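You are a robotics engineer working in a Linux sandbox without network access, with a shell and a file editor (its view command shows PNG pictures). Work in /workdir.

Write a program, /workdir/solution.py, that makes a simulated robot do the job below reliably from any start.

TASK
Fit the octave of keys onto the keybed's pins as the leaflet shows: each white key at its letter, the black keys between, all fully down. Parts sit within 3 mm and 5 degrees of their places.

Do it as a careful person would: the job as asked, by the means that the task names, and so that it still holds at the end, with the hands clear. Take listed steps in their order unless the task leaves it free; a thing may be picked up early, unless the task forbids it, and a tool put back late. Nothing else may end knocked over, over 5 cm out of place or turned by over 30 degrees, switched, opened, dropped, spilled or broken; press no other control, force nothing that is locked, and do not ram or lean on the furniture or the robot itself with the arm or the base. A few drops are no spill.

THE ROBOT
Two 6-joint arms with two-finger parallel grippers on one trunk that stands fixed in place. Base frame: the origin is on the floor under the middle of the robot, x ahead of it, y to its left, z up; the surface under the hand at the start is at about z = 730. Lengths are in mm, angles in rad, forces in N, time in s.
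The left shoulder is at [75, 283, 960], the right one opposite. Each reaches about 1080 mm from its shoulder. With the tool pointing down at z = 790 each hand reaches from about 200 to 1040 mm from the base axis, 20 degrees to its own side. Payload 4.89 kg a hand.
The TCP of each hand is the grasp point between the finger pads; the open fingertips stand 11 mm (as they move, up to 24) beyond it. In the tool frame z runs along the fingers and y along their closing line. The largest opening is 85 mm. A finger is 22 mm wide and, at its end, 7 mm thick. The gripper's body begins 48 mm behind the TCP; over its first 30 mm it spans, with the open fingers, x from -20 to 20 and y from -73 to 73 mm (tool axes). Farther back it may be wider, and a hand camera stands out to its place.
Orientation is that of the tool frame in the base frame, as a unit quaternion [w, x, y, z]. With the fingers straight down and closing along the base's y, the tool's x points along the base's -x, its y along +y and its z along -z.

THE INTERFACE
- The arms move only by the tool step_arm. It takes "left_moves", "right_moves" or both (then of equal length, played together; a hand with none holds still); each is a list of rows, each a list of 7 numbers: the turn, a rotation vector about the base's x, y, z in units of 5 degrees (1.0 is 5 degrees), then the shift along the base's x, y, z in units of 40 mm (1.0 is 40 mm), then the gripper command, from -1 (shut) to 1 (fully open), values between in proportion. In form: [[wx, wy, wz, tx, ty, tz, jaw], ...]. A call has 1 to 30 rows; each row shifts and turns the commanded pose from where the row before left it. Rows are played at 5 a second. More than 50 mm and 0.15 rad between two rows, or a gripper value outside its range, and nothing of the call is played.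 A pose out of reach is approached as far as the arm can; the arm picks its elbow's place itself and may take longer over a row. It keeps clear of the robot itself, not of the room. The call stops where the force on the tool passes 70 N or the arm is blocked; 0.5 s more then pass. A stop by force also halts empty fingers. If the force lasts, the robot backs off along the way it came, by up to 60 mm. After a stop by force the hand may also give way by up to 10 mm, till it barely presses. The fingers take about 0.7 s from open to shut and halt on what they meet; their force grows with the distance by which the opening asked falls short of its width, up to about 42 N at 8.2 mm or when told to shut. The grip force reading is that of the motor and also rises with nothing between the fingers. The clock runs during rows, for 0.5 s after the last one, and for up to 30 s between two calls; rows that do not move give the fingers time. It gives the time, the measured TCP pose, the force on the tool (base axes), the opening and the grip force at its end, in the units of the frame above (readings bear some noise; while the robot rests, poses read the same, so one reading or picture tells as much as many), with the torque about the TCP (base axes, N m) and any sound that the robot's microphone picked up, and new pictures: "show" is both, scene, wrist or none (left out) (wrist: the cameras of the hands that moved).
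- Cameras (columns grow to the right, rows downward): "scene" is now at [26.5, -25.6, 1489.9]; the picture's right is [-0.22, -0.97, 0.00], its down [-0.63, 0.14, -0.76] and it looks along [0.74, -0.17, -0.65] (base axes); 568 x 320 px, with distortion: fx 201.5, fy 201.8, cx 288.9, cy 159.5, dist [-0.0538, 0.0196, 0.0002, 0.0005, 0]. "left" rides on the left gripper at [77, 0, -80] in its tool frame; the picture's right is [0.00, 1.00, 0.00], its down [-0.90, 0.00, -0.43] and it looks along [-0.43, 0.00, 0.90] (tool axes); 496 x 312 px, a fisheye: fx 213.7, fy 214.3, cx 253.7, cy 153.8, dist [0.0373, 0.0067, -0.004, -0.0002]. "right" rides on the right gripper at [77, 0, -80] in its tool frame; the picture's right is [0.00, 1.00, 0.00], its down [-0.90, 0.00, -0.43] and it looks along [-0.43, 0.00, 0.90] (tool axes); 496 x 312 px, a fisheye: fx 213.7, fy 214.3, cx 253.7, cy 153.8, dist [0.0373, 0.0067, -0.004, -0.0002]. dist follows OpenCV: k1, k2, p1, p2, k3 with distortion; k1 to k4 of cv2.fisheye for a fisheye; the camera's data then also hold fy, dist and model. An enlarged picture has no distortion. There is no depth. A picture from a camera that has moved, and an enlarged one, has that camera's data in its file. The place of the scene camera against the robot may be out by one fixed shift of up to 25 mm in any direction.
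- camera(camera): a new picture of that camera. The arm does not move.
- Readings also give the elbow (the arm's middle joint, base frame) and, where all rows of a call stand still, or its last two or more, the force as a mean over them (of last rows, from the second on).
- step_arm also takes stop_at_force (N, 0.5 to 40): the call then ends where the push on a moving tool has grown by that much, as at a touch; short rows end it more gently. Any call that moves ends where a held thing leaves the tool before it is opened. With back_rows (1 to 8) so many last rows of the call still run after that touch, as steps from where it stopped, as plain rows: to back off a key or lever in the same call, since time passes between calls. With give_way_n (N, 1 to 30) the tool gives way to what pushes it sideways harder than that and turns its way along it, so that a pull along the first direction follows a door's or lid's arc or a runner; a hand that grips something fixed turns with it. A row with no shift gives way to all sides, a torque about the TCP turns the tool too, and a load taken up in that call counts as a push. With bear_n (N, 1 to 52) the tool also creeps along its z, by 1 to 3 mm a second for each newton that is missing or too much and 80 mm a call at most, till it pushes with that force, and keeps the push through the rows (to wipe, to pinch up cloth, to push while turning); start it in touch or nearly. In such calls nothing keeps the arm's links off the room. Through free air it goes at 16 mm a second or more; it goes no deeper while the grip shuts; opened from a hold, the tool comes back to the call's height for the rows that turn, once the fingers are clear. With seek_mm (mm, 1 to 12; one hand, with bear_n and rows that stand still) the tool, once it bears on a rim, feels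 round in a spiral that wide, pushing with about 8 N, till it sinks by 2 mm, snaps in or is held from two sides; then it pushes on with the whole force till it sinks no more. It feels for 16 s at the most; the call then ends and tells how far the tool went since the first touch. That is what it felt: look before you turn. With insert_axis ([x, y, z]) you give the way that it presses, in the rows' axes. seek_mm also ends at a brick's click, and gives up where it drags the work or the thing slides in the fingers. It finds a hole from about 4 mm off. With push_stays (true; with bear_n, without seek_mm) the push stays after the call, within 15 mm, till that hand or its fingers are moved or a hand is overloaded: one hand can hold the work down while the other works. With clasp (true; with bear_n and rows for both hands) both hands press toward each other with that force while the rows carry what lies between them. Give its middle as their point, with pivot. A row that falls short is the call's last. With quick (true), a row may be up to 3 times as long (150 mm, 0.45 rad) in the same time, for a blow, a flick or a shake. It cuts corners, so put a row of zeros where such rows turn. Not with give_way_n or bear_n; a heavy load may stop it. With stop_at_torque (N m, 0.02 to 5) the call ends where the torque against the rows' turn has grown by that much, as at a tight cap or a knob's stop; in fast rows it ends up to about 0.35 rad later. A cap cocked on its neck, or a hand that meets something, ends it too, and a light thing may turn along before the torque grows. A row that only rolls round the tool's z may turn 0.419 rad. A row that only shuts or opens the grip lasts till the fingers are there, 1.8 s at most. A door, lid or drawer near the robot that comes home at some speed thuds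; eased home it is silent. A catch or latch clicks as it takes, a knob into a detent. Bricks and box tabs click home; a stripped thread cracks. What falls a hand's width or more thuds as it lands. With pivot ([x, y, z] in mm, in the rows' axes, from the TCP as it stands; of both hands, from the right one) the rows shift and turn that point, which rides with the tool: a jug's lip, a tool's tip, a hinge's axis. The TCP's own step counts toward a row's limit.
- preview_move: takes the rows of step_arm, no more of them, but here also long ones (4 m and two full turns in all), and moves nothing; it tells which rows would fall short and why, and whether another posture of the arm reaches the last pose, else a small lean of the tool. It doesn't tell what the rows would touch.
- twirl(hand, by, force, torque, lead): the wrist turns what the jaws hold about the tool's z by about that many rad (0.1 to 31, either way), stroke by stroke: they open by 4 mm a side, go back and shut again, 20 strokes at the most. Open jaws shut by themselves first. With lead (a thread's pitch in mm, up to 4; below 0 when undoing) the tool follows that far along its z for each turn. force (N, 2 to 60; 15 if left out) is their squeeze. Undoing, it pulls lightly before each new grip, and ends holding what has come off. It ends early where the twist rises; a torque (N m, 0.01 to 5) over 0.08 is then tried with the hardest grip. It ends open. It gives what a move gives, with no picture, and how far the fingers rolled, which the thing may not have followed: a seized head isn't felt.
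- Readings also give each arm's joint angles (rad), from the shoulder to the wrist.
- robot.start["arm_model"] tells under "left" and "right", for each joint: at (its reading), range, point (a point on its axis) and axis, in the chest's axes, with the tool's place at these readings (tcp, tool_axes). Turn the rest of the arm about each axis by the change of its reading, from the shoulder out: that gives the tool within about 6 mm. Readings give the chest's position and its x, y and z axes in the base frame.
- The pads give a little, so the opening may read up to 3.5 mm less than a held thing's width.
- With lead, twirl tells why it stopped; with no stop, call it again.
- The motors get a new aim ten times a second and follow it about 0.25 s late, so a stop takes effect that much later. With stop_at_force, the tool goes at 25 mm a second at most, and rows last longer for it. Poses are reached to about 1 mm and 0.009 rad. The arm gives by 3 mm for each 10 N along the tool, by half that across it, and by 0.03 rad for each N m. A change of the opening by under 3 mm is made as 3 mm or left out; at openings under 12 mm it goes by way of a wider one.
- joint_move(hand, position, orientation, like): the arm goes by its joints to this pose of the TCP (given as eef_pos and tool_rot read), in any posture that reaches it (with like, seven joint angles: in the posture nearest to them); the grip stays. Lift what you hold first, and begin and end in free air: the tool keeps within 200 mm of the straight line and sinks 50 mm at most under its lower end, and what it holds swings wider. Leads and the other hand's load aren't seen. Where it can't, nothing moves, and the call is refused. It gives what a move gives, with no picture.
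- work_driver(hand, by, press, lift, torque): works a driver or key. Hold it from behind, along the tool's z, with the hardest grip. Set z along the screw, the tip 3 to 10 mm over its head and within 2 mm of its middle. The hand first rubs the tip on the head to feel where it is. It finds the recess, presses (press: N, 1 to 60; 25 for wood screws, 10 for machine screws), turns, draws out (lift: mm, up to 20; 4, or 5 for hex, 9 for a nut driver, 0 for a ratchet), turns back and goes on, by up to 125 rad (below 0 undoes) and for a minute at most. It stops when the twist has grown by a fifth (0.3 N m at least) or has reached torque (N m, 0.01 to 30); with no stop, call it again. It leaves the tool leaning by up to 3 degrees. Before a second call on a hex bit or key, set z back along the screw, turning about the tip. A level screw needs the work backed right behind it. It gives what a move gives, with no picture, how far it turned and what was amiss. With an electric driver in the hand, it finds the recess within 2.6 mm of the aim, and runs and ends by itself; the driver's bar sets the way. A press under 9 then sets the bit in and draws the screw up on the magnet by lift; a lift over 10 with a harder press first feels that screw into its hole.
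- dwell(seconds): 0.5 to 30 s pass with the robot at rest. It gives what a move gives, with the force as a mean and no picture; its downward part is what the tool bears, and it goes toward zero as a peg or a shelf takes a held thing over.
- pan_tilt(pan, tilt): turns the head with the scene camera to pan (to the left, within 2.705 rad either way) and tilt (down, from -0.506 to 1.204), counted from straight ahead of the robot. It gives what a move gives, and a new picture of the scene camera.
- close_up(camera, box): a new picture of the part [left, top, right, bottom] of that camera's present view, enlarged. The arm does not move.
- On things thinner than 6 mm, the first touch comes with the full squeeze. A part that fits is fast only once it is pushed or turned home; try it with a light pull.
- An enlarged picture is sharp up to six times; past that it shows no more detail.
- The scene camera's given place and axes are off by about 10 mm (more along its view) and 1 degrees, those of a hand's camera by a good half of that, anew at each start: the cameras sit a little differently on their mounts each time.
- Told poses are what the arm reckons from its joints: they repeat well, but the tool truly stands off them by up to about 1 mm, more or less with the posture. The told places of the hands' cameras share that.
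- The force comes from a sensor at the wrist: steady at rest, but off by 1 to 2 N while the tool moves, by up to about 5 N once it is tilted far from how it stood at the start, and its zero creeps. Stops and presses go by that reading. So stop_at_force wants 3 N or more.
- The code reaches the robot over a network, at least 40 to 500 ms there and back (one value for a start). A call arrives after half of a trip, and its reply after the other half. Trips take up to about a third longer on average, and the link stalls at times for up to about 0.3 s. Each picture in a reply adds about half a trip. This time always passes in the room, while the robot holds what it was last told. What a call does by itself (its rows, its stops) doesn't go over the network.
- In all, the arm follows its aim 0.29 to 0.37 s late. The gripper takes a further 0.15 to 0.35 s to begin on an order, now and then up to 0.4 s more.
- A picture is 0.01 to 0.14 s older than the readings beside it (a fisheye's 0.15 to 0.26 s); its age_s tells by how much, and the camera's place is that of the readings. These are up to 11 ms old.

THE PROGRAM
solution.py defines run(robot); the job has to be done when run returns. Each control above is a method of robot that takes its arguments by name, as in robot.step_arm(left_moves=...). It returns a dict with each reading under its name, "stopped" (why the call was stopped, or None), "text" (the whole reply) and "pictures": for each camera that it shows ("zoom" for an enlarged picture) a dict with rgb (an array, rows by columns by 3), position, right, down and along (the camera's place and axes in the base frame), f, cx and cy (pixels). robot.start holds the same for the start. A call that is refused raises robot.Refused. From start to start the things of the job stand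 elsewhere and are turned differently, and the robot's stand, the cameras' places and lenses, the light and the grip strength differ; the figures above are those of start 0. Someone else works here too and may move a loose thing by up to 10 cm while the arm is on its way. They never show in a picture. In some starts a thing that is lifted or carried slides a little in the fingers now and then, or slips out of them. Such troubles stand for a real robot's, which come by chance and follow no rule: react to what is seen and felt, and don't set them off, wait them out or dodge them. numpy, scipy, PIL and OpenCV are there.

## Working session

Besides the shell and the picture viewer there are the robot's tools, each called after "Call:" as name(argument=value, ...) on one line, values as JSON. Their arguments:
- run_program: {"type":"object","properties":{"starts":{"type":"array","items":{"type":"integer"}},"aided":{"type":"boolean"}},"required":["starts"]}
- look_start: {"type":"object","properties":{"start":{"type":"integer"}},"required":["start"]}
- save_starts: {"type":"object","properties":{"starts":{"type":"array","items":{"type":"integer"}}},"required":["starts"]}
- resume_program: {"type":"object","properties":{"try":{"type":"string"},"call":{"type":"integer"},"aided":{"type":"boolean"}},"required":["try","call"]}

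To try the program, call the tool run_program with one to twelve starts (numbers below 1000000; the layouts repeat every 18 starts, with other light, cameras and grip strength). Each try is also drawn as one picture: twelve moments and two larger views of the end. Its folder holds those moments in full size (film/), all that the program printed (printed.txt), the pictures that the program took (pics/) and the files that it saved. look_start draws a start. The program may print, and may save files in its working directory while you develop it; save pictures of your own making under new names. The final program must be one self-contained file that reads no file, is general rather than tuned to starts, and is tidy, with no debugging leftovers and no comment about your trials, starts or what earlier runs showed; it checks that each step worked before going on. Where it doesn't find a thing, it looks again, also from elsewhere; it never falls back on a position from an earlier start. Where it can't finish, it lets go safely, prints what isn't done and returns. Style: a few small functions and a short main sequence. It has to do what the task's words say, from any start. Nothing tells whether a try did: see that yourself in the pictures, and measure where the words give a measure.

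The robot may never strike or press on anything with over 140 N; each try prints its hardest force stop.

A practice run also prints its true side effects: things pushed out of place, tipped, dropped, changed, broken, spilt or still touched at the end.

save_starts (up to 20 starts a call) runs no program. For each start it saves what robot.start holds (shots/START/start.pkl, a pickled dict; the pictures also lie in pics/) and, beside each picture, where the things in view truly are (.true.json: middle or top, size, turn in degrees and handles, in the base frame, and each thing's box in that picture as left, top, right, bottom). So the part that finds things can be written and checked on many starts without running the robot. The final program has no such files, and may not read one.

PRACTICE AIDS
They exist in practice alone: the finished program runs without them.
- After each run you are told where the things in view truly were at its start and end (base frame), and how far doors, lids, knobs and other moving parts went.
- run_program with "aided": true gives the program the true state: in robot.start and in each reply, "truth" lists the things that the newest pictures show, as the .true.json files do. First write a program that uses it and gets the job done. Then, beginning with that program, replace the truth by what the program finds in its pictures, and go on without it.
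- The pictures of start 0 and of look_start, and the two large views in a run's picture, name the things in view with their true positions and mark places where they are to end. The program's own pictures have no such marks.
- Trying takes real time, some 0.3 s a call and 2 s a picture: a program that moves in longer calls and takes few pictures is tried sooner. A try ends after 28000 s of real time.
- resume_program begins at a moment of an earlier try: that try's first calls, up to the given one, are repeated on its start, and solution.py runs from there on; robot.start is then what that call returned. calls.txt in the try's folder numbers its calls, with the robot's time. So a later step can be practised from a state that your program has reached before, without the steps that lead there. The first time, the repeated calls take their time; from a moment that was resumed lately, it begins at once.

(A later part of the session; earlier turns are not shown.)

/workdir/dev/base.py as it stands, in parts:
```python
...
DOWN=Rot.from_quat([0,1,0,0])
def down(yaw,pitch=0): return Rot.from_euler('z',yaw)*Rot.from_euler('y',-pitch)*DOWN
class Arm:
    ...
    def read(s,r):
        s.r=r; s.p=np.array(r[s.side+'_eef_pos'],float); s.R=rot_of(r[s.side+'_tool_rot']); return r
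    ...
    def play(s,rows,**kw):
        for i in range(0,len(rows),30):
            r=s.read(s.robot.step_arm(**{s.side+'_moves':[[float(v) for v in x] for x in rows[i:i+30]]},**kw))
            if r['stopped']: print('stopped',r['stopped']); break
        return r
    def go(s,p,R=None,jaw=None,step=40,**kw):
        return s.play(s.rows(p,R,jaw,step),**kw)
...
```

Call:
run_program(starts=[0])

```text
start 0: the program ran to its end; ended at 88 s after 65 calls; force stops 0; side effects: none; picture: runs/004_start0/film.png
truly, at the start (base frame, mm): keybed middle [807.0, 118.0, 746.0], turned -106.0 degrees; low c piano key middle [722.0, -82.0, 740.0], turned -88.0 degrees; white d piano key middle [780.0, 382.0, 740.0], turned -90.0 degrees; white e piano key middle [783.0, 280.0, 740.0], turned -87.0 degrees; white f piano key middle [806.0, -196.0, 740.0], turned -86.0 degrees; white g piano key middle [826.0, 434.0, 740.0], turned -98.0 degrees; white a piano key middle [800.0, -138.0, 740.0], turned -97.0 degrees; white b piano key middle [763.0, -36.0, 740.0], turned -90.0 degrees; high c piano key middle [770.0, 330.0, 740.0], turned -84.0 degrees; black piano key middle [914.0, 359.0, 746.0], turned -84.0 degrees; black piano key middle [926.0, 320.0, 746.0], turned -92.0 degrees; black piano key middle [923.0, 270.0, 746.0], turned -87.0 degrees; black piano key middle [916.0, -44.0, 746.0], turned -91.0 degrees; black piano key middle [907.0, -87.0, 746.0], turned -82.0 degrees; green jack plug middle [654.0, -340.0, 737.0], turned -90.0 degrees; green jack plug middle [654.0, -380.0, 737.0], turned -90.0 degrees
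truly, at the end (base frame, mm): keybed middle [807.0, 118.0, 746.0], turned -106.0 degrees; low c piano key middle [722.0, -82.0, 740.0], turned -88.0 degrees; white d piano key middle [780.0, 382.0, 740.0], turned -90.0 degrees; white e piano key middle [783.0, 280.0, 740.0], turned -87.0 degrees; white f piano key middle [806.0, -196.0, 740.0], turned -86.0 degrees; white g piano key middle [826.0, 434.0, 740.0], turned -98.0 degrees; white a piano key middle [800.0, -138.0, 740.0], turned -97.0 degrees; white b piano key middle [763.0, -36.0, 740.0], turned -90.0 degrees; high c piano key middle [770.0, 330.0, 740.0], turned -84.0 degrees; black piano key middle [914.0, 359.0, 746.0], turned -84.0 degrees; black piano key middle [926.0, 320.0, 746.0], turned -92.0 degrees; black piano key middle [923.0, 270.0, 746.0], turned -87.0 degrees; black piano key middle [916.0, -44.0, 746.0], turned -91.0 degrees; black piano key middle [907.0, -87.0, 746.0], turned -82.0 degrees; green jack plug middle [654.0, -340.0, 737.0], turned -90.0 degrees; green jack plug middle [654.0, -380.0, 737.0], turned -90.0 degrees
s an f, cx and cy of its own', 'pictures']
[816.9 115.5 934.6] [816.61261696 115.24362644 935.        ] [0.216, 0.846, 0.0, 0.892, 1.737, 1.569, -0.061]
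0_0_190 [120, 10, 380, 270] (496, 496, 3) 306.0 257.1 281.2 
[815.6 146.4 875.5] [815.26912067 146.83785088 875.        ] [0.178, 0.853, 0.0, 1.031, 1.881, 1.567, 1.464]
90_0_130 [120, 10, 380, 270] (496, 496, 3) 306.0 257.1 281.2 
[799.9  89.1 874.9] [798.73087933  89.16214912 875.        ] [0.255, 0.873, 0.0, 0.998, 1.868, 1.569, -1.592]
-90_0_130 [120, 10, 380, 270] (496, 496, 3) 306.0 257.1 281.2 
[823.2 128.2 835.5] [824.49239414 127.6961924  835.        ] [0.201, 0.923, 0.0, 1.009, 1.932, 1.569, 0.702]
45_0_90 [100, 0, 400, 300] (496, 496, 3) 244.1 256.7 256.9 
45_0_90z [190, 80, 310, 200] (496, 496, 3) 831.2 263.8 307.1 
[787.5 123.  825.8] [787.77476608 123.51274712 825.        ] [0.208, 0.757, 0.0, 1.559, 2.756, 1.546, -0.061]
0_25_80 [100, 0, 400, 300] (496, 496, 3) 244.1 256.7 256.9 
0_25_80z [190, 80, 310, 200] (496, 496, 3) 831.2 263.8 307.1 
[798.1 120.6 815.5] [797.38738304 120.75637356 815.        ] [0.199, 0.853, 0.0, 1.689, 3.325, 1.515, -0.051]
0_45_70 [100, 0, 400, 300] (496, 496, 3) 244.1 256.7 256.9 
0_45_70z [190, 80, 310, 200] (496, 496, 3) 831.2 263.8 307.1 
[807.7 118.5 825.6] [807. 118. 825.] [0.408, 1.035, 0.0, 0.942, 1.874, 2.26, 1.733]
90_40_80 [100, 0, 400, 300] (496, 496, 3) 244.1 256.7 256.9 
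90_40_80z [190, 80, 310, 200] (496, 496, 3) 831.2 263.8 307.1 
[807.3 118.4 824.9] [807. 118. 825.] [0.021, 0.948, 0.0, 1.094, 1.834, 0.892, -1.902]
-90_40_80 [100, 0, 400, 300] (496, 496, 3) 244.1 256.7 256.9 
-90_40_80z [190, 80, 310, 200] (496, 496, 3) 831.2 263.8 307.1 
[787.5  93.7 854.8] [787.77476608  93.51274712 855.        ] [0.464, 1.168, 0.0, 0.478, 1.641, 1.571, 0.742]
0_0_110 [120, 10, 380, 270] (496, 496, 3) 306.0 257.1 281.2 
[787.8  93.8 935.6] [787.77476608  93.51274712 935.        ] [0.463, 1.166, 0.0, 0.278, 1.449, 1.569, 0.742]
0_0_190 [120, 10, 380, 270] (496, 496, 3) 306.0 257.1 281.2 
[800.  110.1 889.1] [807. 118. 875.] [0.473, 1.335, 0.0, 0.054, 1.396, 1.571, -0.424]
90_0_130 [120, 10, 380, 270] (496, 496, 3) 306.0 257.1 281.2 
[798.3 116.7 884.9] [799.74234313 147.10887179 875.        ] [0.482, 1.349, 0.0, 0.037, 1.398, 1.571, 0.072]
-60_0_130 [120, 10, 380, 270] (496, 496, 3) 306.0 257.1 281.2 
[788.   92.8 825.3] [787.77476608  93.51274712 825.        ] [0.548, 1.04, 0.0, 0.951, 2.295, 1.888, 0.78]
0_25_80 [100, 0, 400, 300] (496, 496, 3) 244.1 256.7 256.9
```

```bash
cd /workdir; P=runs/004_start0; ls $P; python3 - <<'EOF'
import pickle,numpy as np,cv2
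from scipy.spatial.transform import Rotation as Rot
np.set_printoptions(precision=2,suppress=True)
L=pickle.load(open('/workdir/runs/004_start0/log.pkl','rb'))
print(L[0]['r'].keys())
for e in L:
    p=e['pic'];R=Rot.from_quat(e['q'])
    C=np.stack([p['right'],p['down'],p['along']],1)
    print(e['side'],e['name'],R.inv().apply(p['position']-e['p']),np.degrees((R.inv()*Rot.from_matrix(C)).as_euler('xyz')))
ims=[e['pic']['rgb'][:,:,::-1] for e in L]
sel=[0,2,5,7,9,11]
cv2.imwrite('/workdir/pics/a.png',np.vstack([np.hstack([ims[i] for i in sel[:3]]),np.hstack([ims[i] for i in sel[3:]])]))
EOF
```

```text
calls.txt
film
film.png
log.pkl
pics
printed.txt
solution.py
dict_keys(['stopped', 'text', '1.43 times; it has an f, cx and cy of its own'])
left 0_0_110 [ 77.56  -0.07 -79.62] [-25.48  -0.03  90.07]
left 0_0_190 [ 77.37  -0.02 -79.72] [-25.5   -0.03  90.08]
left 90_0_130 [ 77.12   0.3  -79.53] [-25.43  -0.04  89.95]
left -90_0_130 [ 76.71  -0.52 -79.85] [-25.53   0.07  89.94]
left 45_0_90 [ 77.63   0.16 -79.56] [-25.46  -0.03  90.  ]
left 45_0_90z [ 77.63   0.16 -79.56] [-25.46  -0.03  90.  ]
left 0_25_80 [ 77.01  -0.06 -79.8 ] [-25.52  -0.08  89.99]
left 0_25_80z [ 77.01  -0.06 -79.8 ] [-25.52  -0.09  89.98]
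left 0_45_70 [ 77.51  -0.23 -80.28] [-25.5   -0.06  90.  ]
left 0_45_70z [ 77.46  -0.1  -80.24] [-25.5   -0.06  90.  ]
left 90_40_80 [ 77.36   0.28 -79.95] [-25.46   0.01  89.98]
left 90_40_80z [ 77.42   0.28 -79.87] [-25.46   0.01  89.98]
left -90_40_80 [ 77.21  -0.32 -79.77] [-25.62   0.02  89.97]
left -90_40_80z [ 77.21  -0.32 -79.77] [-25.63   0.02  89.97]
right 0_0_110 [ 75.01  -0.34 -80.72] [-25.49  -0.17  90.06]
right 0_0_190 [ 74.83  -0.67 -80.68] [-25.48   0.02  90.07]
right 90_0_130 [ 76.56  -2.23 -80.62] [-25.36  -0.12  89.92]
right -60_0_130 [ 75.85  -1.52 -80.26] [-25.47  -0.08  90.04]
right 0_25_80 [ 74.92  -0.64 -79.89] [-25.55  -0.08  89.95]
```

View /workdir/pics/a.png

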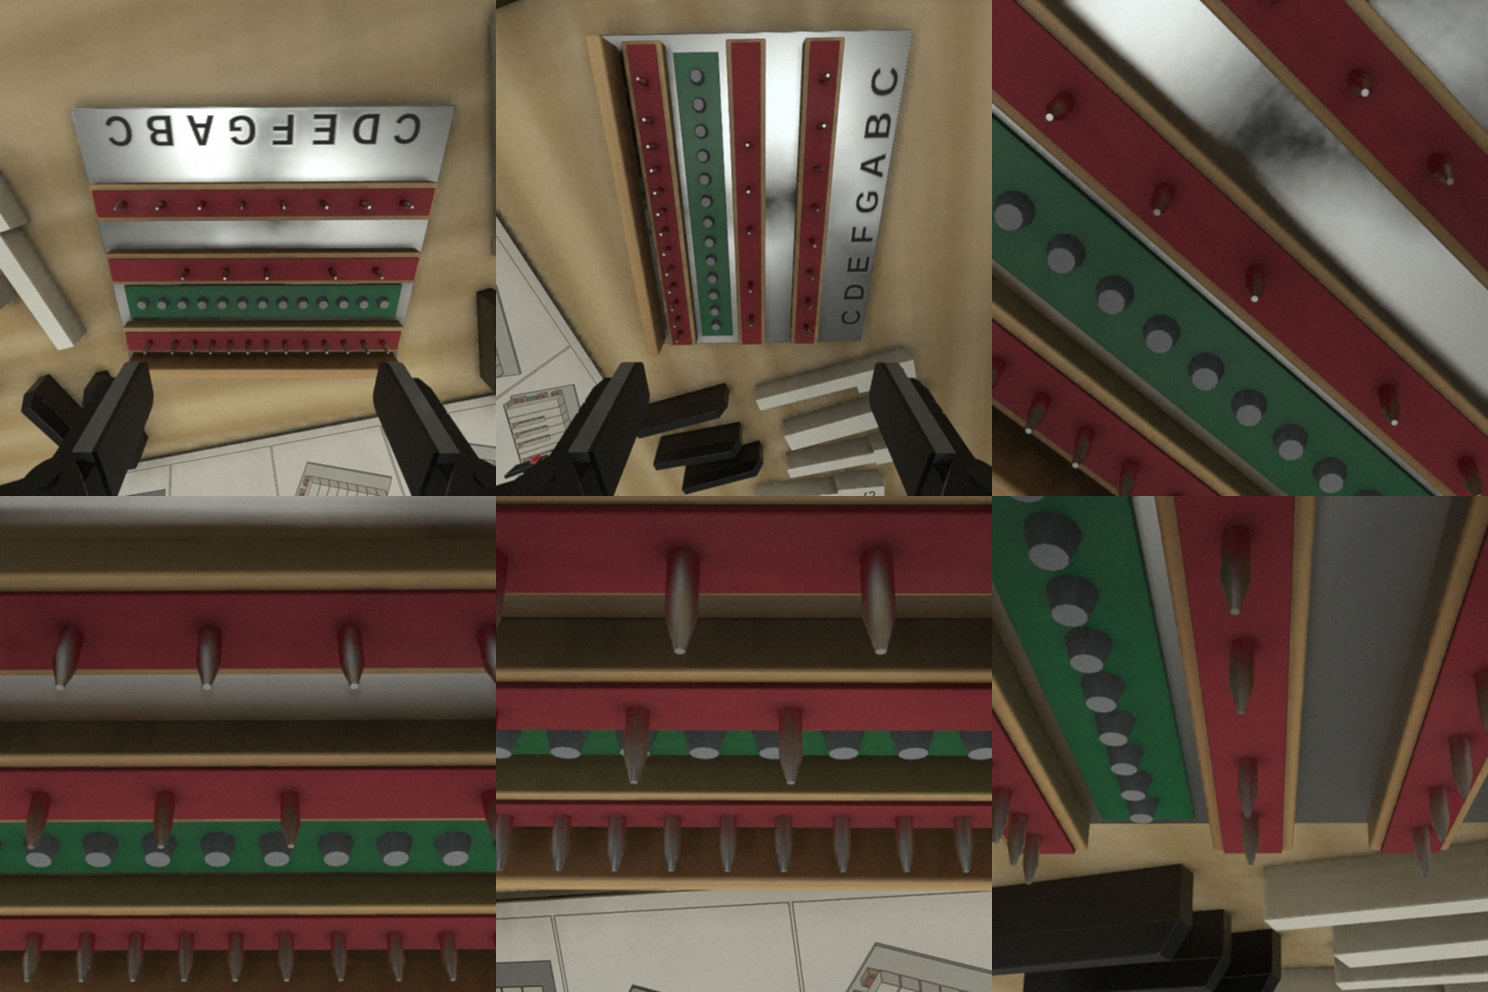

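```bash
cd /workdir; cat > dev/ortho0.py <<'EOF'
import pickle,numpy as np,cv2
from scipy.spatial.transform import Rotation as Rot
L=pickle.load(open('/workdir/runs/004_start0/log.pkl','rb'))
def ortho(p,c,h,z,S=4,U=100,V=120):
    u,v=np.meshgrid(np.arange(U,-U,-1/S),np.arange(V,-V,-1/S),indexing='ij')
    P=np.stack([c[0]+u*np.cos(h)-v*np.sin(h),c[1]+u*np.sin(h)+v*np.cos(h),u*0+z],-1)-p['position']
    Z=P@p['along']
    im=cv2.remap(p['rgb'],(p['cx']+p['f']*(P@p['right'])/Z).astype('f4'),(p['cy']+p['f']*(P@p['down'])/Z).astype('f4'),cv2.INTER_CUBIC)[:,:,::-1].copy()
    for k in range(-120,121,10):
        cv2.line(im,(0,(U-k)*S),(8,(U-k)*S),(0,255,255));cv2.putText(im,str(k),(10,(U-k)*S+4),0,.35,(0,255,255))
        cv2.line(im,((V-k)*S,0),((V-k)*S,8),(0,255,255));cv2.putText(im,str(k),((V-k)*S-10,20),0,.35,(0,255,255))
    return im
cv2.imwrite('pics/a.png',np.hstack([ortho(L[i]['pic'],[807,118],np.radians(-16),747) for i in (0,2)]))
EOF
python3 dev/ortho0.py
```

```text
(no output)
```

View /workdir/pics/a.png

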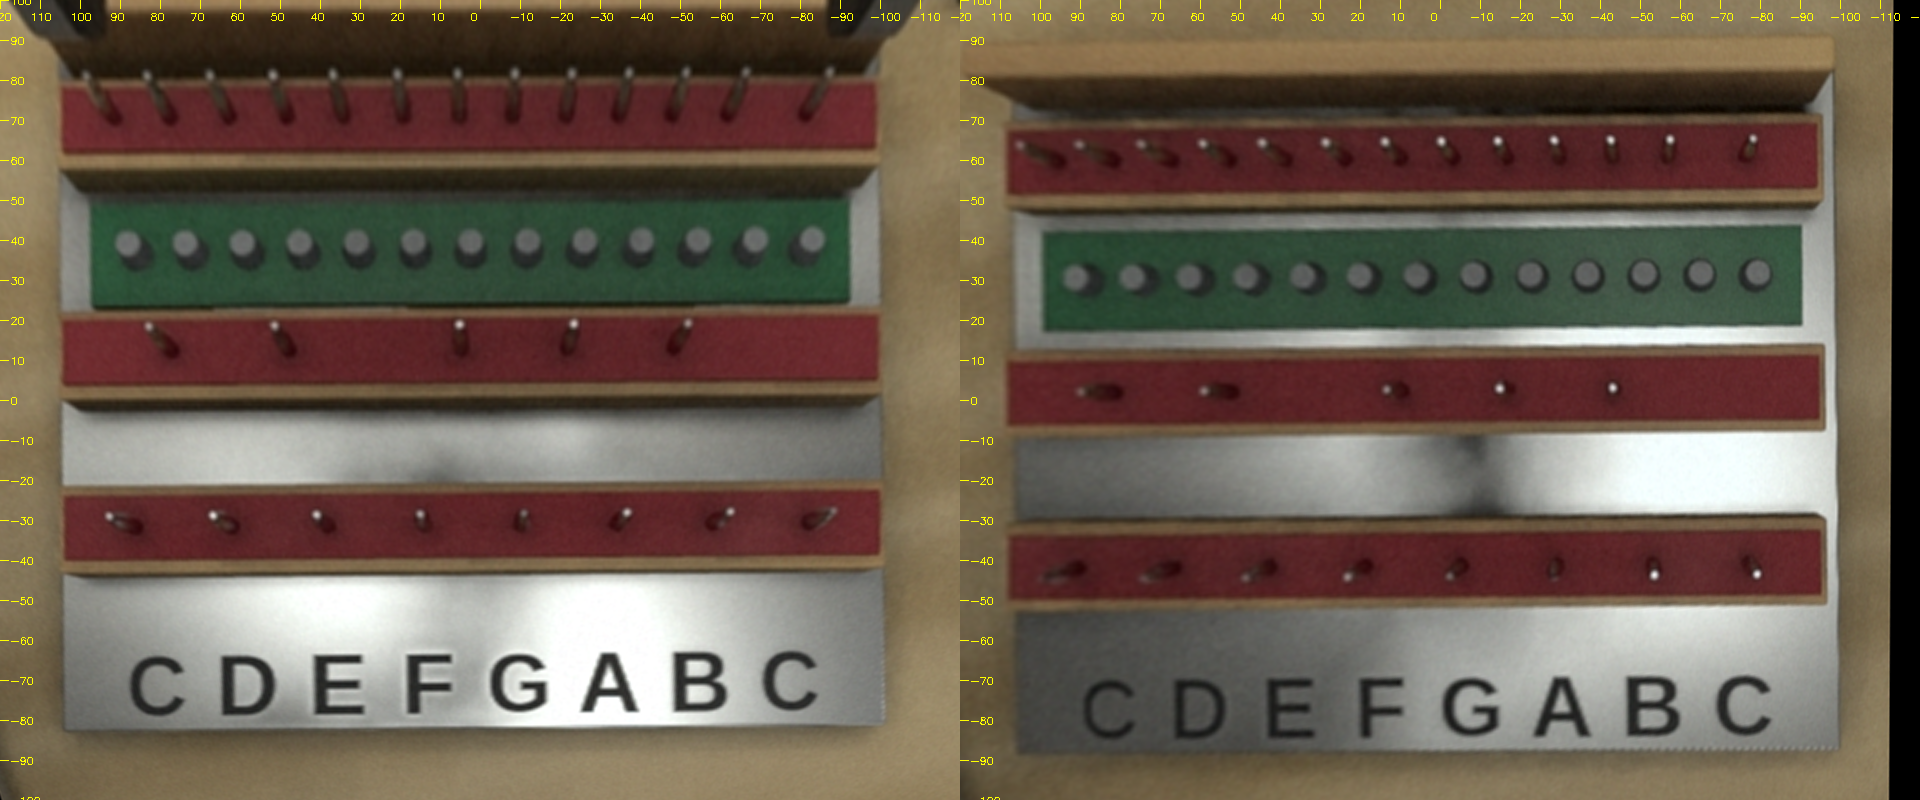

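```bash
cd /workdir; cat > dev/sfm.py <<'EOF'
import pickle,numpy as np,cv2
from scipy.spatial.transform import Rotation as Rot
from scipy.optimize import least_squares
from scipy.ndimage import map_coordinates, gaussian_filter1d
np.set_printoptions(precision=2,suppress=True,linewidth=200)
L=pickle.load(open('/workdir/runs/004_start0/log.pkl','rb'))
def told(e):
    p=e['pic']; return Rot.from_matrix(np.stack([p['right'],p['down'],p['along']],1)),np.array(p['position'])
Rb=Rot.from_euler('z',-16,degrees=True); cb=np.array([807,118,730.])
def cam(e,d):   # camera in keybed frame
    R,t=told(e); t=t+R.apply(d[:3]); R=R*Rot.from_rotvec(d[3:]/150)
    return (Rb.inv()*R).as_matrix(),Rb.inv().apply(t-cb)
def proj(e,C,P):
    q=(P-C[1])@C[0]; p=e['pic']; return q[...,:2]/q[...,2:]*p['f']+[p['cx'],p['cy']]
def chan(e,k):
    if k not in e:
        im=cv2.GaussianBlur(e['pic']['rgb'].astype('f4'),(0,0),0.7)+3; r,g,b=np.moveaxis(im,-1,0)
        e['red']=(r-g)/(r+g); e['green']=(g-r)/(r+g); e['lum']=np.log(g+b); e['blue']=b/(r+g+b)
    return e[k]
G0=dict(f0a=-47,f0b=-30,f1a=-3,f1b=14,f2a=55,f2b=72,fv=102,fz=17,ft=1,ga=19,gb=45,gv=97,gz=6,du=32,dp=14.4,dz=12,dv=0,gv0=0)
names=list(G0)
def edges(g,eye):
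    out=[]
    for a,b,v,z,t,k,v0 in [(g['f0a'],g['f0b'],g['fv'],g['fz'],g['ft'],'red',0),(g['f1a'],g['f1b'],g['fv'],g['fz'],g['ft'],'red',0),(g['f2a'],g['f2b'],g['fv'],g['fz'],g['ft'],'red',0),(g['ga'],g['gb'],g['gv'],g['gz'],1.5,'green',g['gv0'])]:
        for u,s in ((a,-1),(b,1)):
            zz=z-t*(s*(eye[0]-u)>0)
            for w in np.linspace(-.95,.95,24): out.append((u,w*v,zz,s,0,k=='red'))
        for s in (-1,1):
            zz=z-t*(s*(eye[1]-s*v)>0)
            for w in np.linspace(.2,.8,6): out.append((a+(b-a)*w,s*v+v0,zz,0,s,k=='red'))
    return np.array(out,float)
def measure(e,C,E,r):
    P=E[:,:3]; N=np.c_[E[:,3:5],0*E[:,0]]; T=np.c_[-N[:,1],N[:,0],N[:,2]]
    x=proj(e,C,P); t=proj(e,C,P+T)-x; n=np.c_[t[:,1],-t[:,0]]; n/=np.linalg.norm(n,axis=1)[:,None]
    sc=((proj(e,C,P+N)-x)*n).sum(1); n*=np.sign(sc)[:,None]; sc=abs(sc)
    s=np.linspace(-1,1,61); rr=np.maximum(r*sc,3)
    X=x[:,None,None]+(s[None,:,None,None]*rr[:,None,None,None])*n[:,None,None]+np.linspace(-1,1,5)[None,None,:,None]*t[:,None,None]
    a=map_coordinates(chan(e,'red'),[X[...,1],X[...,0]],order=1,cval=np.nan).mean(2)*np.where(E[:,5]>0,1,-1)[:,None]
    gr=-gaussian_filter1d(np.nan_to_num(a),1.5,axis=1,order=1); i=np.clip(gr.argmax(1),1,59); k=np.arange(len(i))
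    off=(gr[k,i-1]-gr[k,i+1])/(2*(gr[k,i-1]-2*gr[k,i]+gr[k,i+1])-1e-12)
    ok=np.isfinite(a).all(1)&(a.max(1)-a.min(1)>.12)&(a.max(1)>np.where(E[:,5]>0,.28,.1))&(i>1)&(i<59)
    return x+n*((i+off-30)/30*rr)[:,None],n,ok
def domes(g): return np.c_[np.full(13,g['du']),(np.arange(13)-6)*g['dp']+g['dv'],np.full(13,g['dz'])]
def find_domes(e,C,g):
    P=domes(g); out=[];ok=[]
    for p in P:
        u,v=np.meshgrid(np.arange(-5.5,5.6,.25),np.arange(-5.5,5.6,.25),indexing='ij')
        X=proj(e,C,p+np.stack([u,v,0*u],-1))
        a=map_coordinates(e['pic']['rgb'][:,:,0].astype('f4'),[X[...,1],X[...,0]],order=1,cval=np.nan)
        if not np.isfinite(a).all(): out.append([0,0]);ok.append(False);continue
        a=cv2.GaussianBlur(a,(0,0),1);top=np.median(a[18:27,18:27]);m=(a>top*.8)&(a<top*1.2)
        n,lab=cv2.connectedComponents(m.astype('u1'));m=lab==lab[22,22]
        good=lab[22,22]>0 and 20<m.sum()/16<36
        out.append(proj(e,C,p+[u[m].mean(),v[m].mean(),0]));ok.append(good)
    return np.array(out),np.array(ok)
if __name__=='__main__':
    use=[e for e in L if '_45_' not in e['name'] and '_40_' not in e['name'] and not e['name'].endswith('z')]
    g=dict(G0); D=np.zeros((len(use),6))
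    for it,r in enumerate([9,6,4,2,1.5,1.5]):
        M=[]
        for e,d in zip(use,D):
            C=cam(e,d); M.append((C[1].copy(),measure(e,C,edges(g,C[1]),r),find_domes(e,C,g) if it>2 else None))
        free=[] if it<2 else [n for n in names if n not in ('fv','f0a','fz','ft')]
        def res(x):
            gg=dict(g); gg.update(zip(free,x)); DD=x[len(free):].reshape(-1,6); o=[]
            for e,d,(eye,(y,n,ok),dm) in zip(use,DD,M):
                C=cam(e,d); o.append(((proj(e,C,edges(gg,eye)[:,:3])-y)*n).sum(1)[ok]); o.append(d*(.01 if it>1 else .3))
                if dm is not None: o.append(2*(proj(e,C,domes(gg))-dm[0])[dm[1]].ravel())
            o.append((x[:len(free)]-[G0[n] for n in free])*.01)
            return np.concatenate(o)
        s=least_squares(res,np.r_[[g[n] for n in free],D.ravel()],loss='cauchy',f_scale=max(.3,r/4),max_nfev=15)
        g.update(zip(free,s.x)); D=s.x[len(free):].reshape(-1,6)
        print(it,len(s.fun),np.median(abs(s.fun)),{k:round(float(v),2) for k,v in g.items()})
    for e,d,m in zip(use,D,M): print(e['side'],e['name'],d,m[1][2].sum(),m[2][1].sum())
    pickle.dump((g,{(e['side'],e['name']):d for e,d in zip(use,D)}),open('dev/sfm.pkl','wb'))
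EOF
time python3 dev/sfm.py
```

```text
0 2142 1.0224023223980636 {'f0a': -47.0, 'f0b': -30.0, 'f1a': -3.0, 'f1b': 14.0, 'f2a': 55.0, 'f2b': 72.0, 'fv': 102.0, 'fz': 17.0, 'ft': 1.0, 'ga': 19.0, 'gb': 45.0, 'gv': 97.0, 'gz': 6.0, 'du': 32.0, 'dp': 14.4, 'dz': 12.0, 'dv': 0.0, 'gv0': 0.0}
1 2558 1.0131705479557969 {'f0a': -47.0, 'f0b': -30.0, 'f1a': -3.0, 'f1b': 14.0, 'f2a': 55.0, 'f2b': 72.0, 'fv': 102.0, 'fz': 17.0, 'ft': 1.0, 'ga': 19.0, 'gb': 45.0, 'gv': 97.0, 'gz': 6.0, 'du': 32.0, 'dp': 14.4, 'dz': 12.0, 'dv': 0.0, 'gv0': 0.0}
2 2493 0.1491113098294829 {'f0a': -47.0, 'f0b': -31.49, 'f1a': -2.89, 'f1b': 12.78, 'f2a': 55.69, 'f2b': 71.09, 'fv': 102.0, 'fz': 17.0, 'ft': 1.0, 'ga': 21.67, 'gb': 47.38, 'gv': 99.42, 'gz': 7.75, 'du': 32.0, 'dp': 14.4, 'dz': 12.0, 'dv': -0.0, 'gv0': 0.01}
3 2672 0.16676015157413068 {'f0a': -47.0, 'f0b': -31.52, 'f1a': -2.92, 'f1b': 12.58, 'f2a': 55.63, 'f2b': 71.0, 'fv': 102.0, 'fz': 17.0, 'ft': 1.0, 'ga': 21.44, 'gb': 47.1, 'gv': 98.99, 'gz': 8.68, 'du': 34.57, 'dp': 14.74, 'dz': 12.06, 'dv': 0.39, 'gv0': -0.12}
4 2897 0.15809111307708204 {'f0a': -47.0, 'f0b': -31.53, 'f1a': -2.94, 'f1b': 12.54, 'f2a': 55.57, 'f2b': 70.91, 'fv': 102.0, 'fz': 17.0, 'ft': 1.0, 'ga': 21.32, 'gb': 46.97, 'gv': 98.87, 'gz': 8.8, 'du': 34.48, 'dp': 14.65, 'dz': 12.65, 'dv': 0.06, 'gv0': -0.16}
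5 2896 0.15627388449481466 {'f0a': -47.0, 'f0b': -31.53, 'f1a': -2.95, 'f1b': 12.54, 'f2a': 55.57, 'f2b': 70.91, 'fv': 102.0, 'fz': 17.0, 'ft': 1.0, 'ga': 21.31, 'gb': 46.95, 'gv': 98.86, 'gz': 8.83, 'du': 34.48, 'dp': 14.65, 'dz': 12.66, 'dv': 0.06, 'gv0': -0.16}
left 0_0_110 [-0.66 -7.8  -4.09 -0.49 -1.15  0.9 ] 231 13
left 0_0_190 [-0.32 -7.49 -6.44 -0.67 -1.25  0.78] 237 13
left 90_0_130 [-0.94 -7.07 -4.66 -0.81 -1.06  0.74] 235 13
left -90_0_130 [-0.12 -7.22 -4.64 -0.47 -1.98  0.35] 232 13
left 45_0_90 [-1.36 -7.78 -3.81 -0.8  -0.68  0.82] 236 13
left 0_25_80 [-0.54 -8.32 -4.45 -0.2  -1.41  0.76] 207 13
right 0_0_110 [ 2.75 -2.   -7.51  0.8   1.44  2.19] 231 13
right 0_0_190 [ 2.91 -1.3  -9.84  0.7   1.36  2.07] 237 13
right 90_0_130 [ 5.36 -0.3  -7.82  0.3   1.56  2.05] 234 13
right -60_0_130 [ 4.26 -0.83 -8.39  0.47  1.81  2.15] 238 13
right 0_25_80 [ 2.83 -1.54 -8.26  1.05  1.25  1.88] 212 13
real	0m19.347s
user	0m24.890s
sys	0m0.244s
```

```bash
cd /workdir; cat > dev/he.py <<'EOF'
import sys; sys.path.insert(0,'dev')
from sfm import *
g,D=pickle.load(open('dev/sfm.pkl','rb'))
use=[e for e in L if (e['side'],e['name']) in D]
Cs=[cam(e,D[e['side'],e['name']]) for e in use]
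for mode in ('cam','tool'):
  for sides in (['left'],['right'],['left','right']):
    def res(x,pr=False):
        o=[]
        B=Rot.from_euler('z',x[3]/100)*Rb; c=cb+x[:3]; sc=x[4]
        for e,(R,t) in zip(use,Cs):
            if e['side'] not in sides: continue
            d=x[5:11] if e['side']=='left' else x[11:17]
            if mode=='cam': Rt,tt=told(e)
            else:
                Q=Rot.from_quat(e['q']); tt=e['p']+Q.apply([77.2,0,-80]); Rt=Q*Rot.from_euler('xyz',[-25.5,0,90],degrees=True)
            tt=tt+Rt.apply(d[:3]); Rt=Rt*Rot.from_rotvec(d[3:]/150)
            tm=c+B.apply((t-[0,0,17])*sc+[0,0,17]); Rm=B*Rot.from_matrix(R)
            # error seen at the keybed
            er=tt+(Rt*Rm.inv()).apply(c+[0,0,17]-tm)-(c+[0,0,17])
            o+= [er,(Rt*Rm.inv()).as_rotvec()*100]
            if pr: print('   ',e['side'],e['name'],o[-2],np.degrees(o[-1]/100))
        o.append(x[5:]*.01); o.append(x[:3]*.01)
        return np.concatenate(o)
    s=least_squares(res,np.r_[0,0,0,0,1,np.zeros(12)])
    print(mode,sides,s.x[:4],'scale %.4f'%s.x[4],s.x[5:],'cost',s.cost)
    if len(sides)==2: res(s.x,True)
EOF
python3 dev/he.py
```

```text
cam ['left'] [ 0.13 -0.41  2.17  0.39] scale 0.9752 [-1.29 -7.   -1.25 -0.51 -0.92  0.24  0.    0.    0.    0.    0.    0.  ] cost 0.47896451643059484
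cam ['right'] [ 2.2  -1.25  2.99  0.46] scale 0.9728 [-0.    0.    0.    0.    0.    0.    2.38  1.5  -3.55  0.71  1.79  1.46] cost 0.2483819327753464
cam ['left', 'right'] [ 0.61 -0.5   2.61  1.25] scale 0.9744 [-2.   -6.51 -1.3  -0.49 -0.28 -0.85  2.25  0.34 -4.24  0.73  2.45  0.39] cost 2.880657225208252
    left 0_0_110 [-0.35  0.04  0.23] [ 0.01 -0.    0.03]
    left 0_0_190 [ 0.03 -0.16 -0.02] [0.08 0.05 0.  ]
    left 90_0_130 [-0.19  0.45 -0.17] [-0.11  0.04 -0.04]
    left -90_0_130 [-0.64 -0.18  0.03] [-0.11 -0.37 -0.02]
    left 45_0_90 [-0.32  0.3  -0.17] [-0.18  0.04 -0.07]
    left 0_25_80 [-0.3   0.14 -0.04] [-0.23 -0.05  0.01]
    right 0_0_110 [0.33 0.48 0.49] [ 0.05 -0.04  0.07]
    right 0_0_190 [0.6  0.49 0.19] [ 0.09 -0.02  0.04]
    right 90_0_130 [ 0.29 -1.23  0.06] [-0.11  0.13  0.  ]
    right -60_0_130 [ 0.09 -0.39 -0.22] [-0.11  0.05 -0.01]
    right 0_25_80 [ 0.47  0.07 -0.38] [-0.17 -0.08 -0.  ]
tool ['left'] [ 0.56 -0.12  1.22  0.79] scale 0.9742 [-1.43 -7.47  0.18 -0.5  -0.69 -0.3   0.    0.    0.    0.    0.    0.  ] cost 0.4236883291196463
tool ['right'] [0.35 0.14 2.22 0.48] scale 0.9748 [-0.    0.   -0.    0.   -0.   -0.    2.51  1.65 -3.8   0.78  1.66  1.41] cost 0.21937558899480653
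tool ['left', 'right'] [ 0.5  -0.08  1.61  0.5 ] scale 0.9748 [-1.19 -7.28 -0.32 -0.48 -0.89  0.07  2.3   1.4  -3.22  0.76  1.67  1.39] cost 0.716092288326246
    left 0_0_110 [ 0.02 -0.12  0.33] [-0.02 -0.01  0.11]
    left 0_0_190 [ 0.16 -0.33 -0.06] [0.05 0.06 0.09]
    left 90_0_130 [-0.12 -0.03  0.06] [-0.05  0.   -0.08]
    left -90_0_130 [ 0.12  0.1  -0.15] [-0.04 -0.26 -0.07]
    left 45_0_90 [0.01 0.11 0.02] [-0.19 -0.01 -0.07]
    left 0_25_80 [-0.04  0.11 -0.23] [-0.02 -0.09  0.05]
    right 0_0_110 [-0.15  0.18  0.25] [ 0.11 -0.06  0.08]
    right 0_0_190 [-0.14 -0.17 -0.13] [-0.02  0.01  0.07]
    right 90_0_130 [0.03 0.26 0.08] [ 0.    0.06 -0.12]
    right -60_0_130 [-0.02  0.01  0.  ] [-0.12  0.03 -0.01]
    right 0_25_80 [ 0.12 -0.12 -0.16] [ 0.03 -0.07 -0.06]
```

```bash
cd /workdir; cat > dev/ba.py <<'EOF'
import sys; sys.path.insert(0,'dev')
from sfm import *
g,_=pickle.load(open('dev/sfm.pkl','rb'))
for k in g:
    if k in ('fz','gz','dz'): g[k]=17+(g[k]-17)*.9748
    elif k!='ft': g[k]*=.9748
G0=dict(g)
def cam2(e,x,d):
    B=Rot.from_euler('z',x[3]/100)*Rb; c=cb+x[:3]
    h=x[4:10] if e['side']=='left' else x[10:16]
    Q=Rot.from_quat(e['q']); tt=e['p']+Q.apply([77.2,0,-80]); Rt=Q*Rot.from_euler('xyz',[-25.5,0,90],degrees=True)
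    tt=tt+Rt.apply(h[:3])+d[:3]; Rt=Rot.from_rotvec(d[3:]/150)*Rt*Rot.from_rotvec(h[3:]/150)
    return (B.inv()*Rt).as_matrix(),B.inv().apply(tt-c)
if __name__=='__main__':
    x=np.r_[.5,-.08,1.61,.5,-1.19,-7.28,-.32,-.48,-.89,.07,2.3,1.4,-3.22,.76,1.67,1.39]
    keys=sorted({(e['side'],e['name'].rstrip('z')) for e in L}); idx=[keys.index((e['side'],e['name'].rstrip('z'))) for e in L]
    D=np.zeros((len(keys),6)); free=[n for n in names if n not in ('f0a','fz')]
    for it,r in enumerate([2,1.2,1]):
        M=[]
        for e,i in zip(L,idx):
            C=cam2(e,x,D[i]); E=edges(g,C[1]); y,n,ok=measure(e,C,E,r)
            if '_40_' in e['name'] or '_45_' in e['name'] or '_25_' in e['name']: ok&=E[:,5]>0
            ok&=((E[:,:3]-C[1])@C[0])[:,2]>40
            M.append((C[1].copy(),(y,n,ok),find_domes(e,C,g)))
        def res(v):
            gg=dict(g); gg.update(zip(free,v)); xx=v[len(free):len(free)+16]; DD=v[len(free)+16:].reshape(-1,6); o=[]
            for e,i,(eye,(y,n,ok),dm) in zip(L,idx,M):
                C=cam2(e,xx,DD[i]); w=300/e['pic']['f']
                o.append(w*((proj(e,C,edges(gg,eye)[:,:3])-y)*n).sum(1)[ok]); o.append(w*2*(proj(e,C,domes(gg))-dm[0])[dm[1]].ravel())
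            o=np.concatenate(o); o=o/np.sqrt(1+abs(o)/.3)
            return np.r_[o,DD.ravel()*1.5]
        s=least_squares(res,np.r_[[g[n] for n in free],x,D.ravel()],max_nfev=8)
        g.update(zip(free,s.x)); x=s.x[len(free):len(free)+16]; D=s.x[len(free)+16:].reshape(-1,6)
        print(it,len(s.fun),np.median(abs(s.fun)),{k:round(float(v),2) for k,v in g.items()},x)
    for k,d in zip(keys,D): print(k,d)
    pickle.dump((g,x,[cam2(e,x,D[i]) for e,i in zip(L,idx)]),open('dev/ba.pkl','wb'))
EOF
time python3 dev/ba.py
```

```text
0 3707 0.1656007917524276 {'f0a': -45.82, 'f0b': -30.66, 'f1a': -2.84, 'f1b': 12.49, 'f2a': 54.37, 'f2b': 69.36, 'fv': 99.53, 'fz': 17.0, 'ft': 1.26, 'ga': 21.12, 'gb': 46.24, 'gv': 96.92, 'gz': 8.2, 'du': 33.8, 'dp': 14.31, 'dz': 12.52, 'dv': 0.1, 'gv0': -0.03} [ 0.39  0.03  2.08  0.46 -1.52 -6.67 -0.98 -0.14 -0.69  0.23  2.32  1.81 -3.92  0.89  1.68  1.44]
1 3719 0.16708710755668357 {'f0a': -45.82, 'f0b': -30.66, 'f1a': -2.83, 'f1b': 12.5, 'f2a': 54.39, 'f2b': 69.37, 'fv': 99.55, 'fz': 17.0, 'ft': 1.28, 'ga': 21.15, 'gb': 46.28, 'gv': 96.96, 'gz': 8.15, 'du': 33.82, 'dp': 14.32, 'dz': 12.49, 'dv': 0.11, 'gv0': -0.02} [ 0.39  0.03  2.08  0.46 -1.53 -6.64 -1.02 -0.1  -0.67  0.22  2.3   1.81 -3.96  0.9   1.69  1.43]
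2 3719 0.1670800417796878 {'f0a': -45.82, 'f0b': -30.66, 'f1a': -2.83, 'f1b': 12.5, 'f2a': 54.39, 'f2b': 69.37, 'fv': 99.55, 'fz': 17.0, 'ft': 1.28, 'ga': 21.15, 'gb': 46.28, 'gv': 96.96, 'gz': 8.15, 'du': 33.82, 'dp': 14.32, 'dz': 12.49, 'dv': 0.11, 'gv0': -0.02} [ 0.39  0.03  2.07  0.47 -1.52 -6.65 -1.01 -0.1  -0.67  0.22  2.3   1.8  -3.95  0.9   1.7   1.42]
('left', '-90_0_130') [-0.   -0.02 -0.08 -0.08  0.19  0.19]
('left', '-90_40_80') [ 0.01  0.21 -0.17 -0.04  0.18  0.03]
('left', '0_0_110') [ 0.01  0.18 -0.27  0.06  0.01 -0.16]
('left', '0_0_190') [-0.08  0.09  0.18  0.07 -0.08 -0.1 ]
('left', '0_25_80') [ 0.23 -0.1   0.25  0.06  0.22 -0.04]
('left', '0_45_70') [-0.09 -0.14  0.41  0.3   0.51  0.  ]
('left', '45_0_90') [-0.08 -0.18 -0.13  0.24 -0.09  0.05]
('left', '90_0_130') [ 0.08  0.03 -0.1   0.19 -0.14  0.17]
('left', '90_40_80') [-0.19  0.01 -0.09  0.13 -0.01 -0.14]
('right', '-60_0_130') [-0.03 -0.04  0.03  0.13 -0.02 -0.09]
('right', '0_0_110') [ 0.13  0.02 -0.24 -0.12  0.08 -0.12]
('right', '0_0_190') [-0.02  0.03  0.12  0.11 -0.09 -0.14]
('right', '0_25_80') [ 0.02  0.01  0.06 -0.06  0.06  0.15]
('right', '90_0_130') [ 0.01 -0.11  0.03 -0.09 -0.06  0.19]
real	0m16.602s
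user	0m19.070s
sys	0m0.324s
```

```bash
cd /workdir; cat > dev/pins.py <<'EOF'
import sys; sys.path.insert(0,'dev')
from sfm import *
g,x,Cs=pickle.load(open('dev/ba.pkl','rb'))
def patch(e,C,p,h=2.5):
    u,v=np.meshgrid(np.arange(-h,h+.01,.1),np.arange(-h,h+.01,.1),indexing='ij')
    X=proj(e,C,p+np.stack([u,v,0*u],-1))
    a=map_coordinates(e['pic']['rgb'][:,:,2].astype('f4'),[X[...,1],X[...,0]],order=1,cval=np.nan)
    return u,v,a
def tri(p):
    p=np.array(p,float)
    for h in (3,2,1.5):
        O=[]
        for e,C in zip(L,Cs):
            if '_45_' in e['name'] or '_40_' in e['name']: continue
            u,v,a=patch(e,C,p,h)
            if not np.isfinite(a).all(): continue
            a=cv2.GaussianBlur(a,(0,0),2); m=a>a.max()-.3*(a.max()-np.median(a))
            if a.max()-np.median(a)<35 or m.sum()>400: continue
            O.append((e,C,proj(e,C,p+[u[m].mean(),v[m].mean(),0])))
        if len(O)<3: return p*np.nan
        s=least_squares(lambda q:np.concatenate([(proj(e,C,q)-y) for e,C,y in O]),p,loss='cauchy',f_scale=.4); p=s.x
    return np.r_[p,len(O),np.median(abs(s.fun))]
for i in range(8): print('front',tri([-38.2,85.75-24.5*i,29]))
mid=[72,43,1,-27,-55]
for v in mid: print('mid',tri([4.8,v,29]))
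for v in [90,75.5,61,46.5,32,17,3,-11,-25,-39,-52.5,-66.5,-86]: print('rear',tri([61.9,v,29]))
def ortho(i,z,S=4,U=100,V=120):
    u,v=np.meshgrid(np.arange(U,-U,-1/S),np.arange(V,-V,-1/S),indexing='ij')
    X=proj(L[i],Cs[i],np.stack([u,v,0*u+z],-1)).astype('f4')
    return cv2.remap(L[i]['pic']['rgb'],X[...,0],X[...,1],cv2.INTER_CUBIC)[:,:,::-1]
def grid(im,S=4,U=100,V=120):
    im=im.copy()
    for k in range(-120,121,10):
        cv2.line(im,(0,(U-k)*S),(8,(U-k)*S),(0,255,255));cv2.putText(im,str(k),(10,(U-k)*S+4),0,.35,(0,255,255))
        cv2.line(im,((V-k)*S,0),((V-k)*S,8),(0,255,255));cv2.putText(im,str(k),((V-k)*S-10,20),0,.35,(0,255,255))
    return im
cv2.imwrite('pics/a.png',np.hstack([grid(np.mean([ortho(i,z) for i in (0,1,2,3,14,15,16,17)],0).astype('u1')) for z in (2,29)]))
EOF
python3 dev/pins.py
```

```text
front [-38.27  82.31  30.22   5.     0.14]
front [-38.28  58.8   30.25   6.     0.1 ]
front [-38.27  35.28  30.2    6.     0.1 ]
front [-38.32  11.86  30.36   8.     0.08]
front [-38.28 -11.68  30.29  10.     0.07]
front [-38.24 -35.24  30.33   7.     0.05]
front [-38.24 -58.72  30.3    8.     0.05]
front [-38.22 -82.19  30.31   7.     0.05]
mid [ 4.75 73.   30.36  3.    0.04]
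mid [ 4.65 44.57 30.76  8.    0.18]
mid [ 4.75  2.62 30.25 11.    0.08]
mid [  4.76 -23.39  30.21  10.     0.06]
mid [nan nan nan]
rear [61.82 86.81 29.86  3.    0.3 ]
rear [61.78 73.06 30.18  4.    0.1 ]
rear [61.74 58.8  30.22  3.    0.07]
rear [61.78 44.72 30.11  4.    0.1 ]
rear [61.84 31.02 30.08  4.    0.09]
rear [61.84 16.32 30.06  6.    0.06]
rear [61.79  2.67 30.12  7.    0.11]
rear [ 61.84 -10.34  30.05   8.     0.1 ]
rear [ 61.85 -23.39  30.02   6.     0.07]
rear [ 61.93 -36.42  29.95   6.     0.03]
rear [ 61.9  -49.43  29.95   7.     0.08]
rear [ 61.92 -63.22  29.72   4.     0.12]
rear [ 61.87 -82.18  30.04   4.     0.03]
```

View /workdir/pics/a.png

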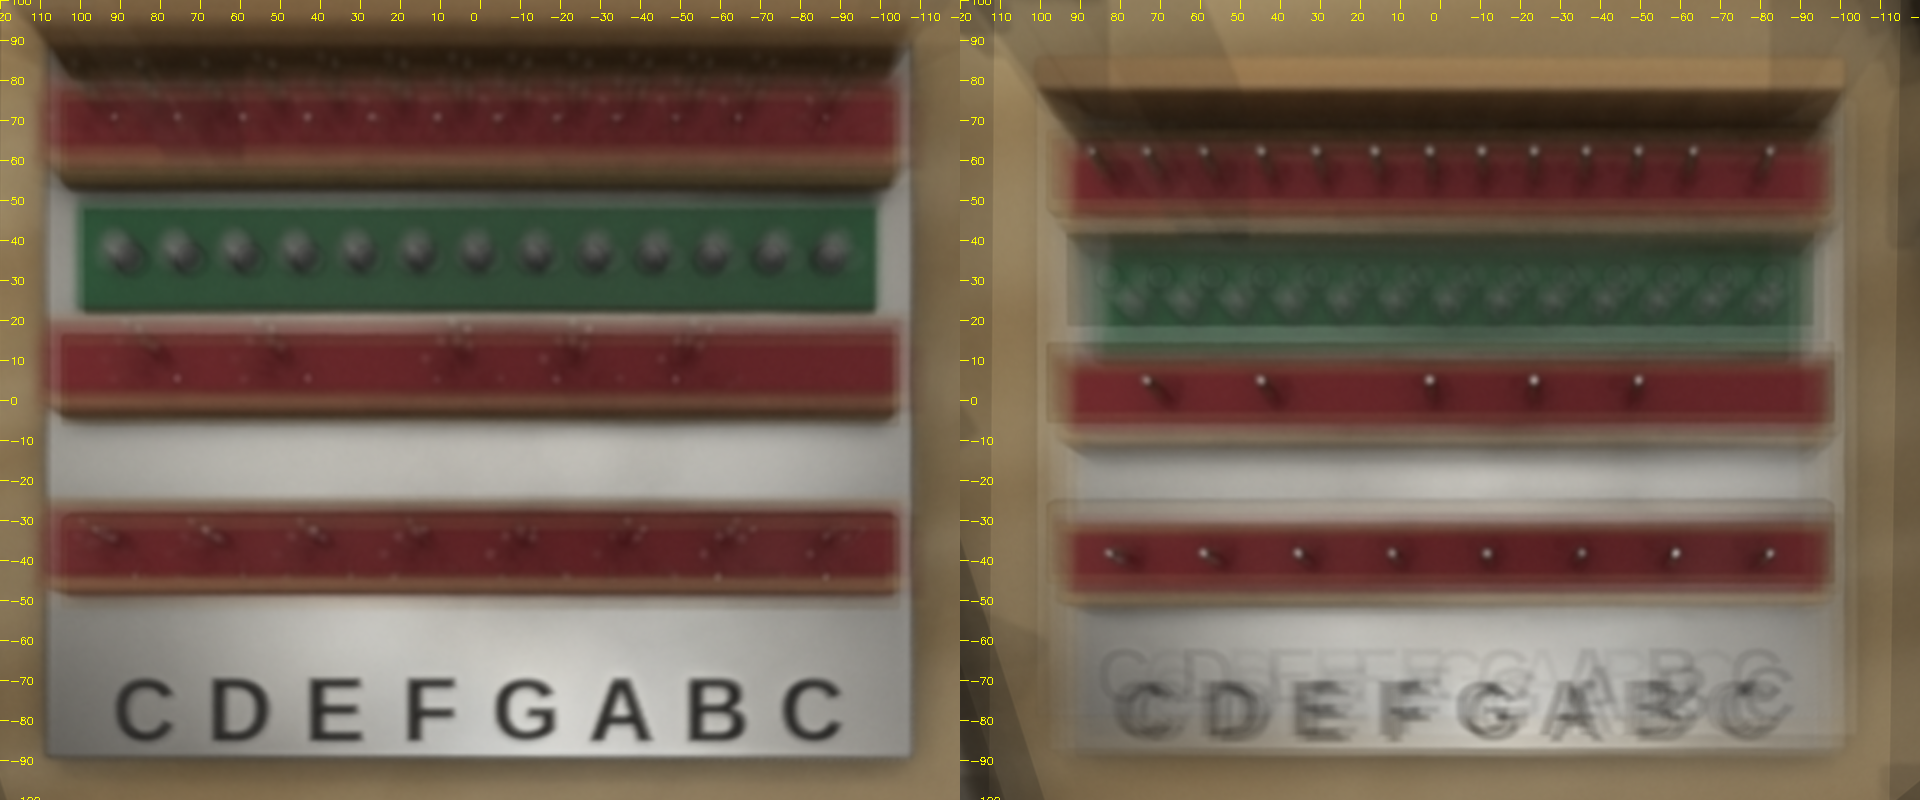

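```bash
cd /workdir; cat >> dev/base.py <<'EOF'
def jaw(w): return 2*w/85-1
LOG=[]
def zoom(A,box,name,**extra):
    r=A.robot.close_up(camera=A.side,box=[int(v) for v in box]); p=r['pictures']['zoom']
    LOG.append(dict(name=name,side=A.side,pic=p,p=A.p,q=A.R.as_quat(),**extra))
    return p
def settle(A):
    return A.play([[0]*6+[A.jaw]]*3)
EOF
cat dev/base.py > solution.py; cat >> solution.py <<'EOF'
def run(robot):
    L=Arm(robot,'left'); R=Arm(robot,'right')
    W={'C':(722,-82,-88),'D':(780,382,-90),'E':(783,280,-87),'F':(806,-196,-86),'G':(826,434,-98),'A':(800,-138,-97),'B':(763,-36,-90),'H':(770,330,-84)}
    for n,(x,y,a) in W.items():
        A=L if y>100 else R; h=np.radians(a+90); d=np.array([np.cos(h),np.sin(h),0])
        A.go(np.array([x,y,810])+d*25,down(h),1); settle(A); zoom(A,[160,10,340,190],n,true=(x,y,a))
    for n,(x,y,a) in {'b1':(907,-87,-82)}.items():
        A=R; h=np.radians(a+90); d=np.array([np.cos(h),np.sin(h),0])
        for yaw,pitch,fw,z in [(0,0,20,810),(90,30,0,800),(-90,30,0,800),(0,35,-20,790)]:
            d=np.array([np.cos(h+np.radians(yaw)),np.sin(h+np.radians(yaw)),0])
            A.go([x,y,850]); A.go([x,y,850],down(h+np.radians(yaw),np.radians(pitch)))
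            A.go(np.array([x,y,z])+d*fw); settle(A); zoom(A,[160,10,340,190] if pitch==0 else [170,40,330,200],n+f'_{yaw}_{pitch}',true=(x,y,a))
    R.go(R.p+[0,0,80]); R.go([600,-200,800],down(0))
    for w in (30,20,0):
        R.go([600,-200,765],None,jaw(w)); settle(R); settle(R)
        r=R.go([600,-200,740],step=1,stop_at_force=4); print(w,R.p,r['right_finger_gap'],r['right_ft_force'],r['stopped'])
        R.go([600,-200,770])
    R.go([600,-150,1000],None,1)
    Rr=Rot.from_euler('x',1.45)*DOWN
    R.go([680,-50,1000],Rr); settle(R)
    for n,(x,y,a),z in [('E',(800,285,-87),762),('b',(923,270,-87),772)]:
        h=np.radians(a+90)
        L.go([x,y,830],down(h),jaw(30))
        L.go([x,y,z],down(h),step=15)
        r=L.go(L.p,None,-1); settle(L); print(n,L.r['left_finger_gap'],L.r['left_gripper_force']); p0=L.p.copy()
        zoom(L,[100,0,400,300],'held'+n)
        r=L.go([x,y,900],step=20)
        Rl=Rot.from_euler('x',-1.45)*DOWN
        r=L.go([650,60,1000],Rl); settle(L); settle(R);L.read(R.r)
        zoom(R,[170,0,340,170],'under'+n,lp=L.p,lq=L.R.as_quat())
        L.go([x,y,900],down(h)); L.go(p0+[0,0,20]); L.go(p0+[0,0,.5],step=5); L.go(L.p,None,jaw(30)); L.go([x,y,830])
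    pickle.dump(LOG,open('log.pkl','wb'))
EOF
```

```text
(no output)
```

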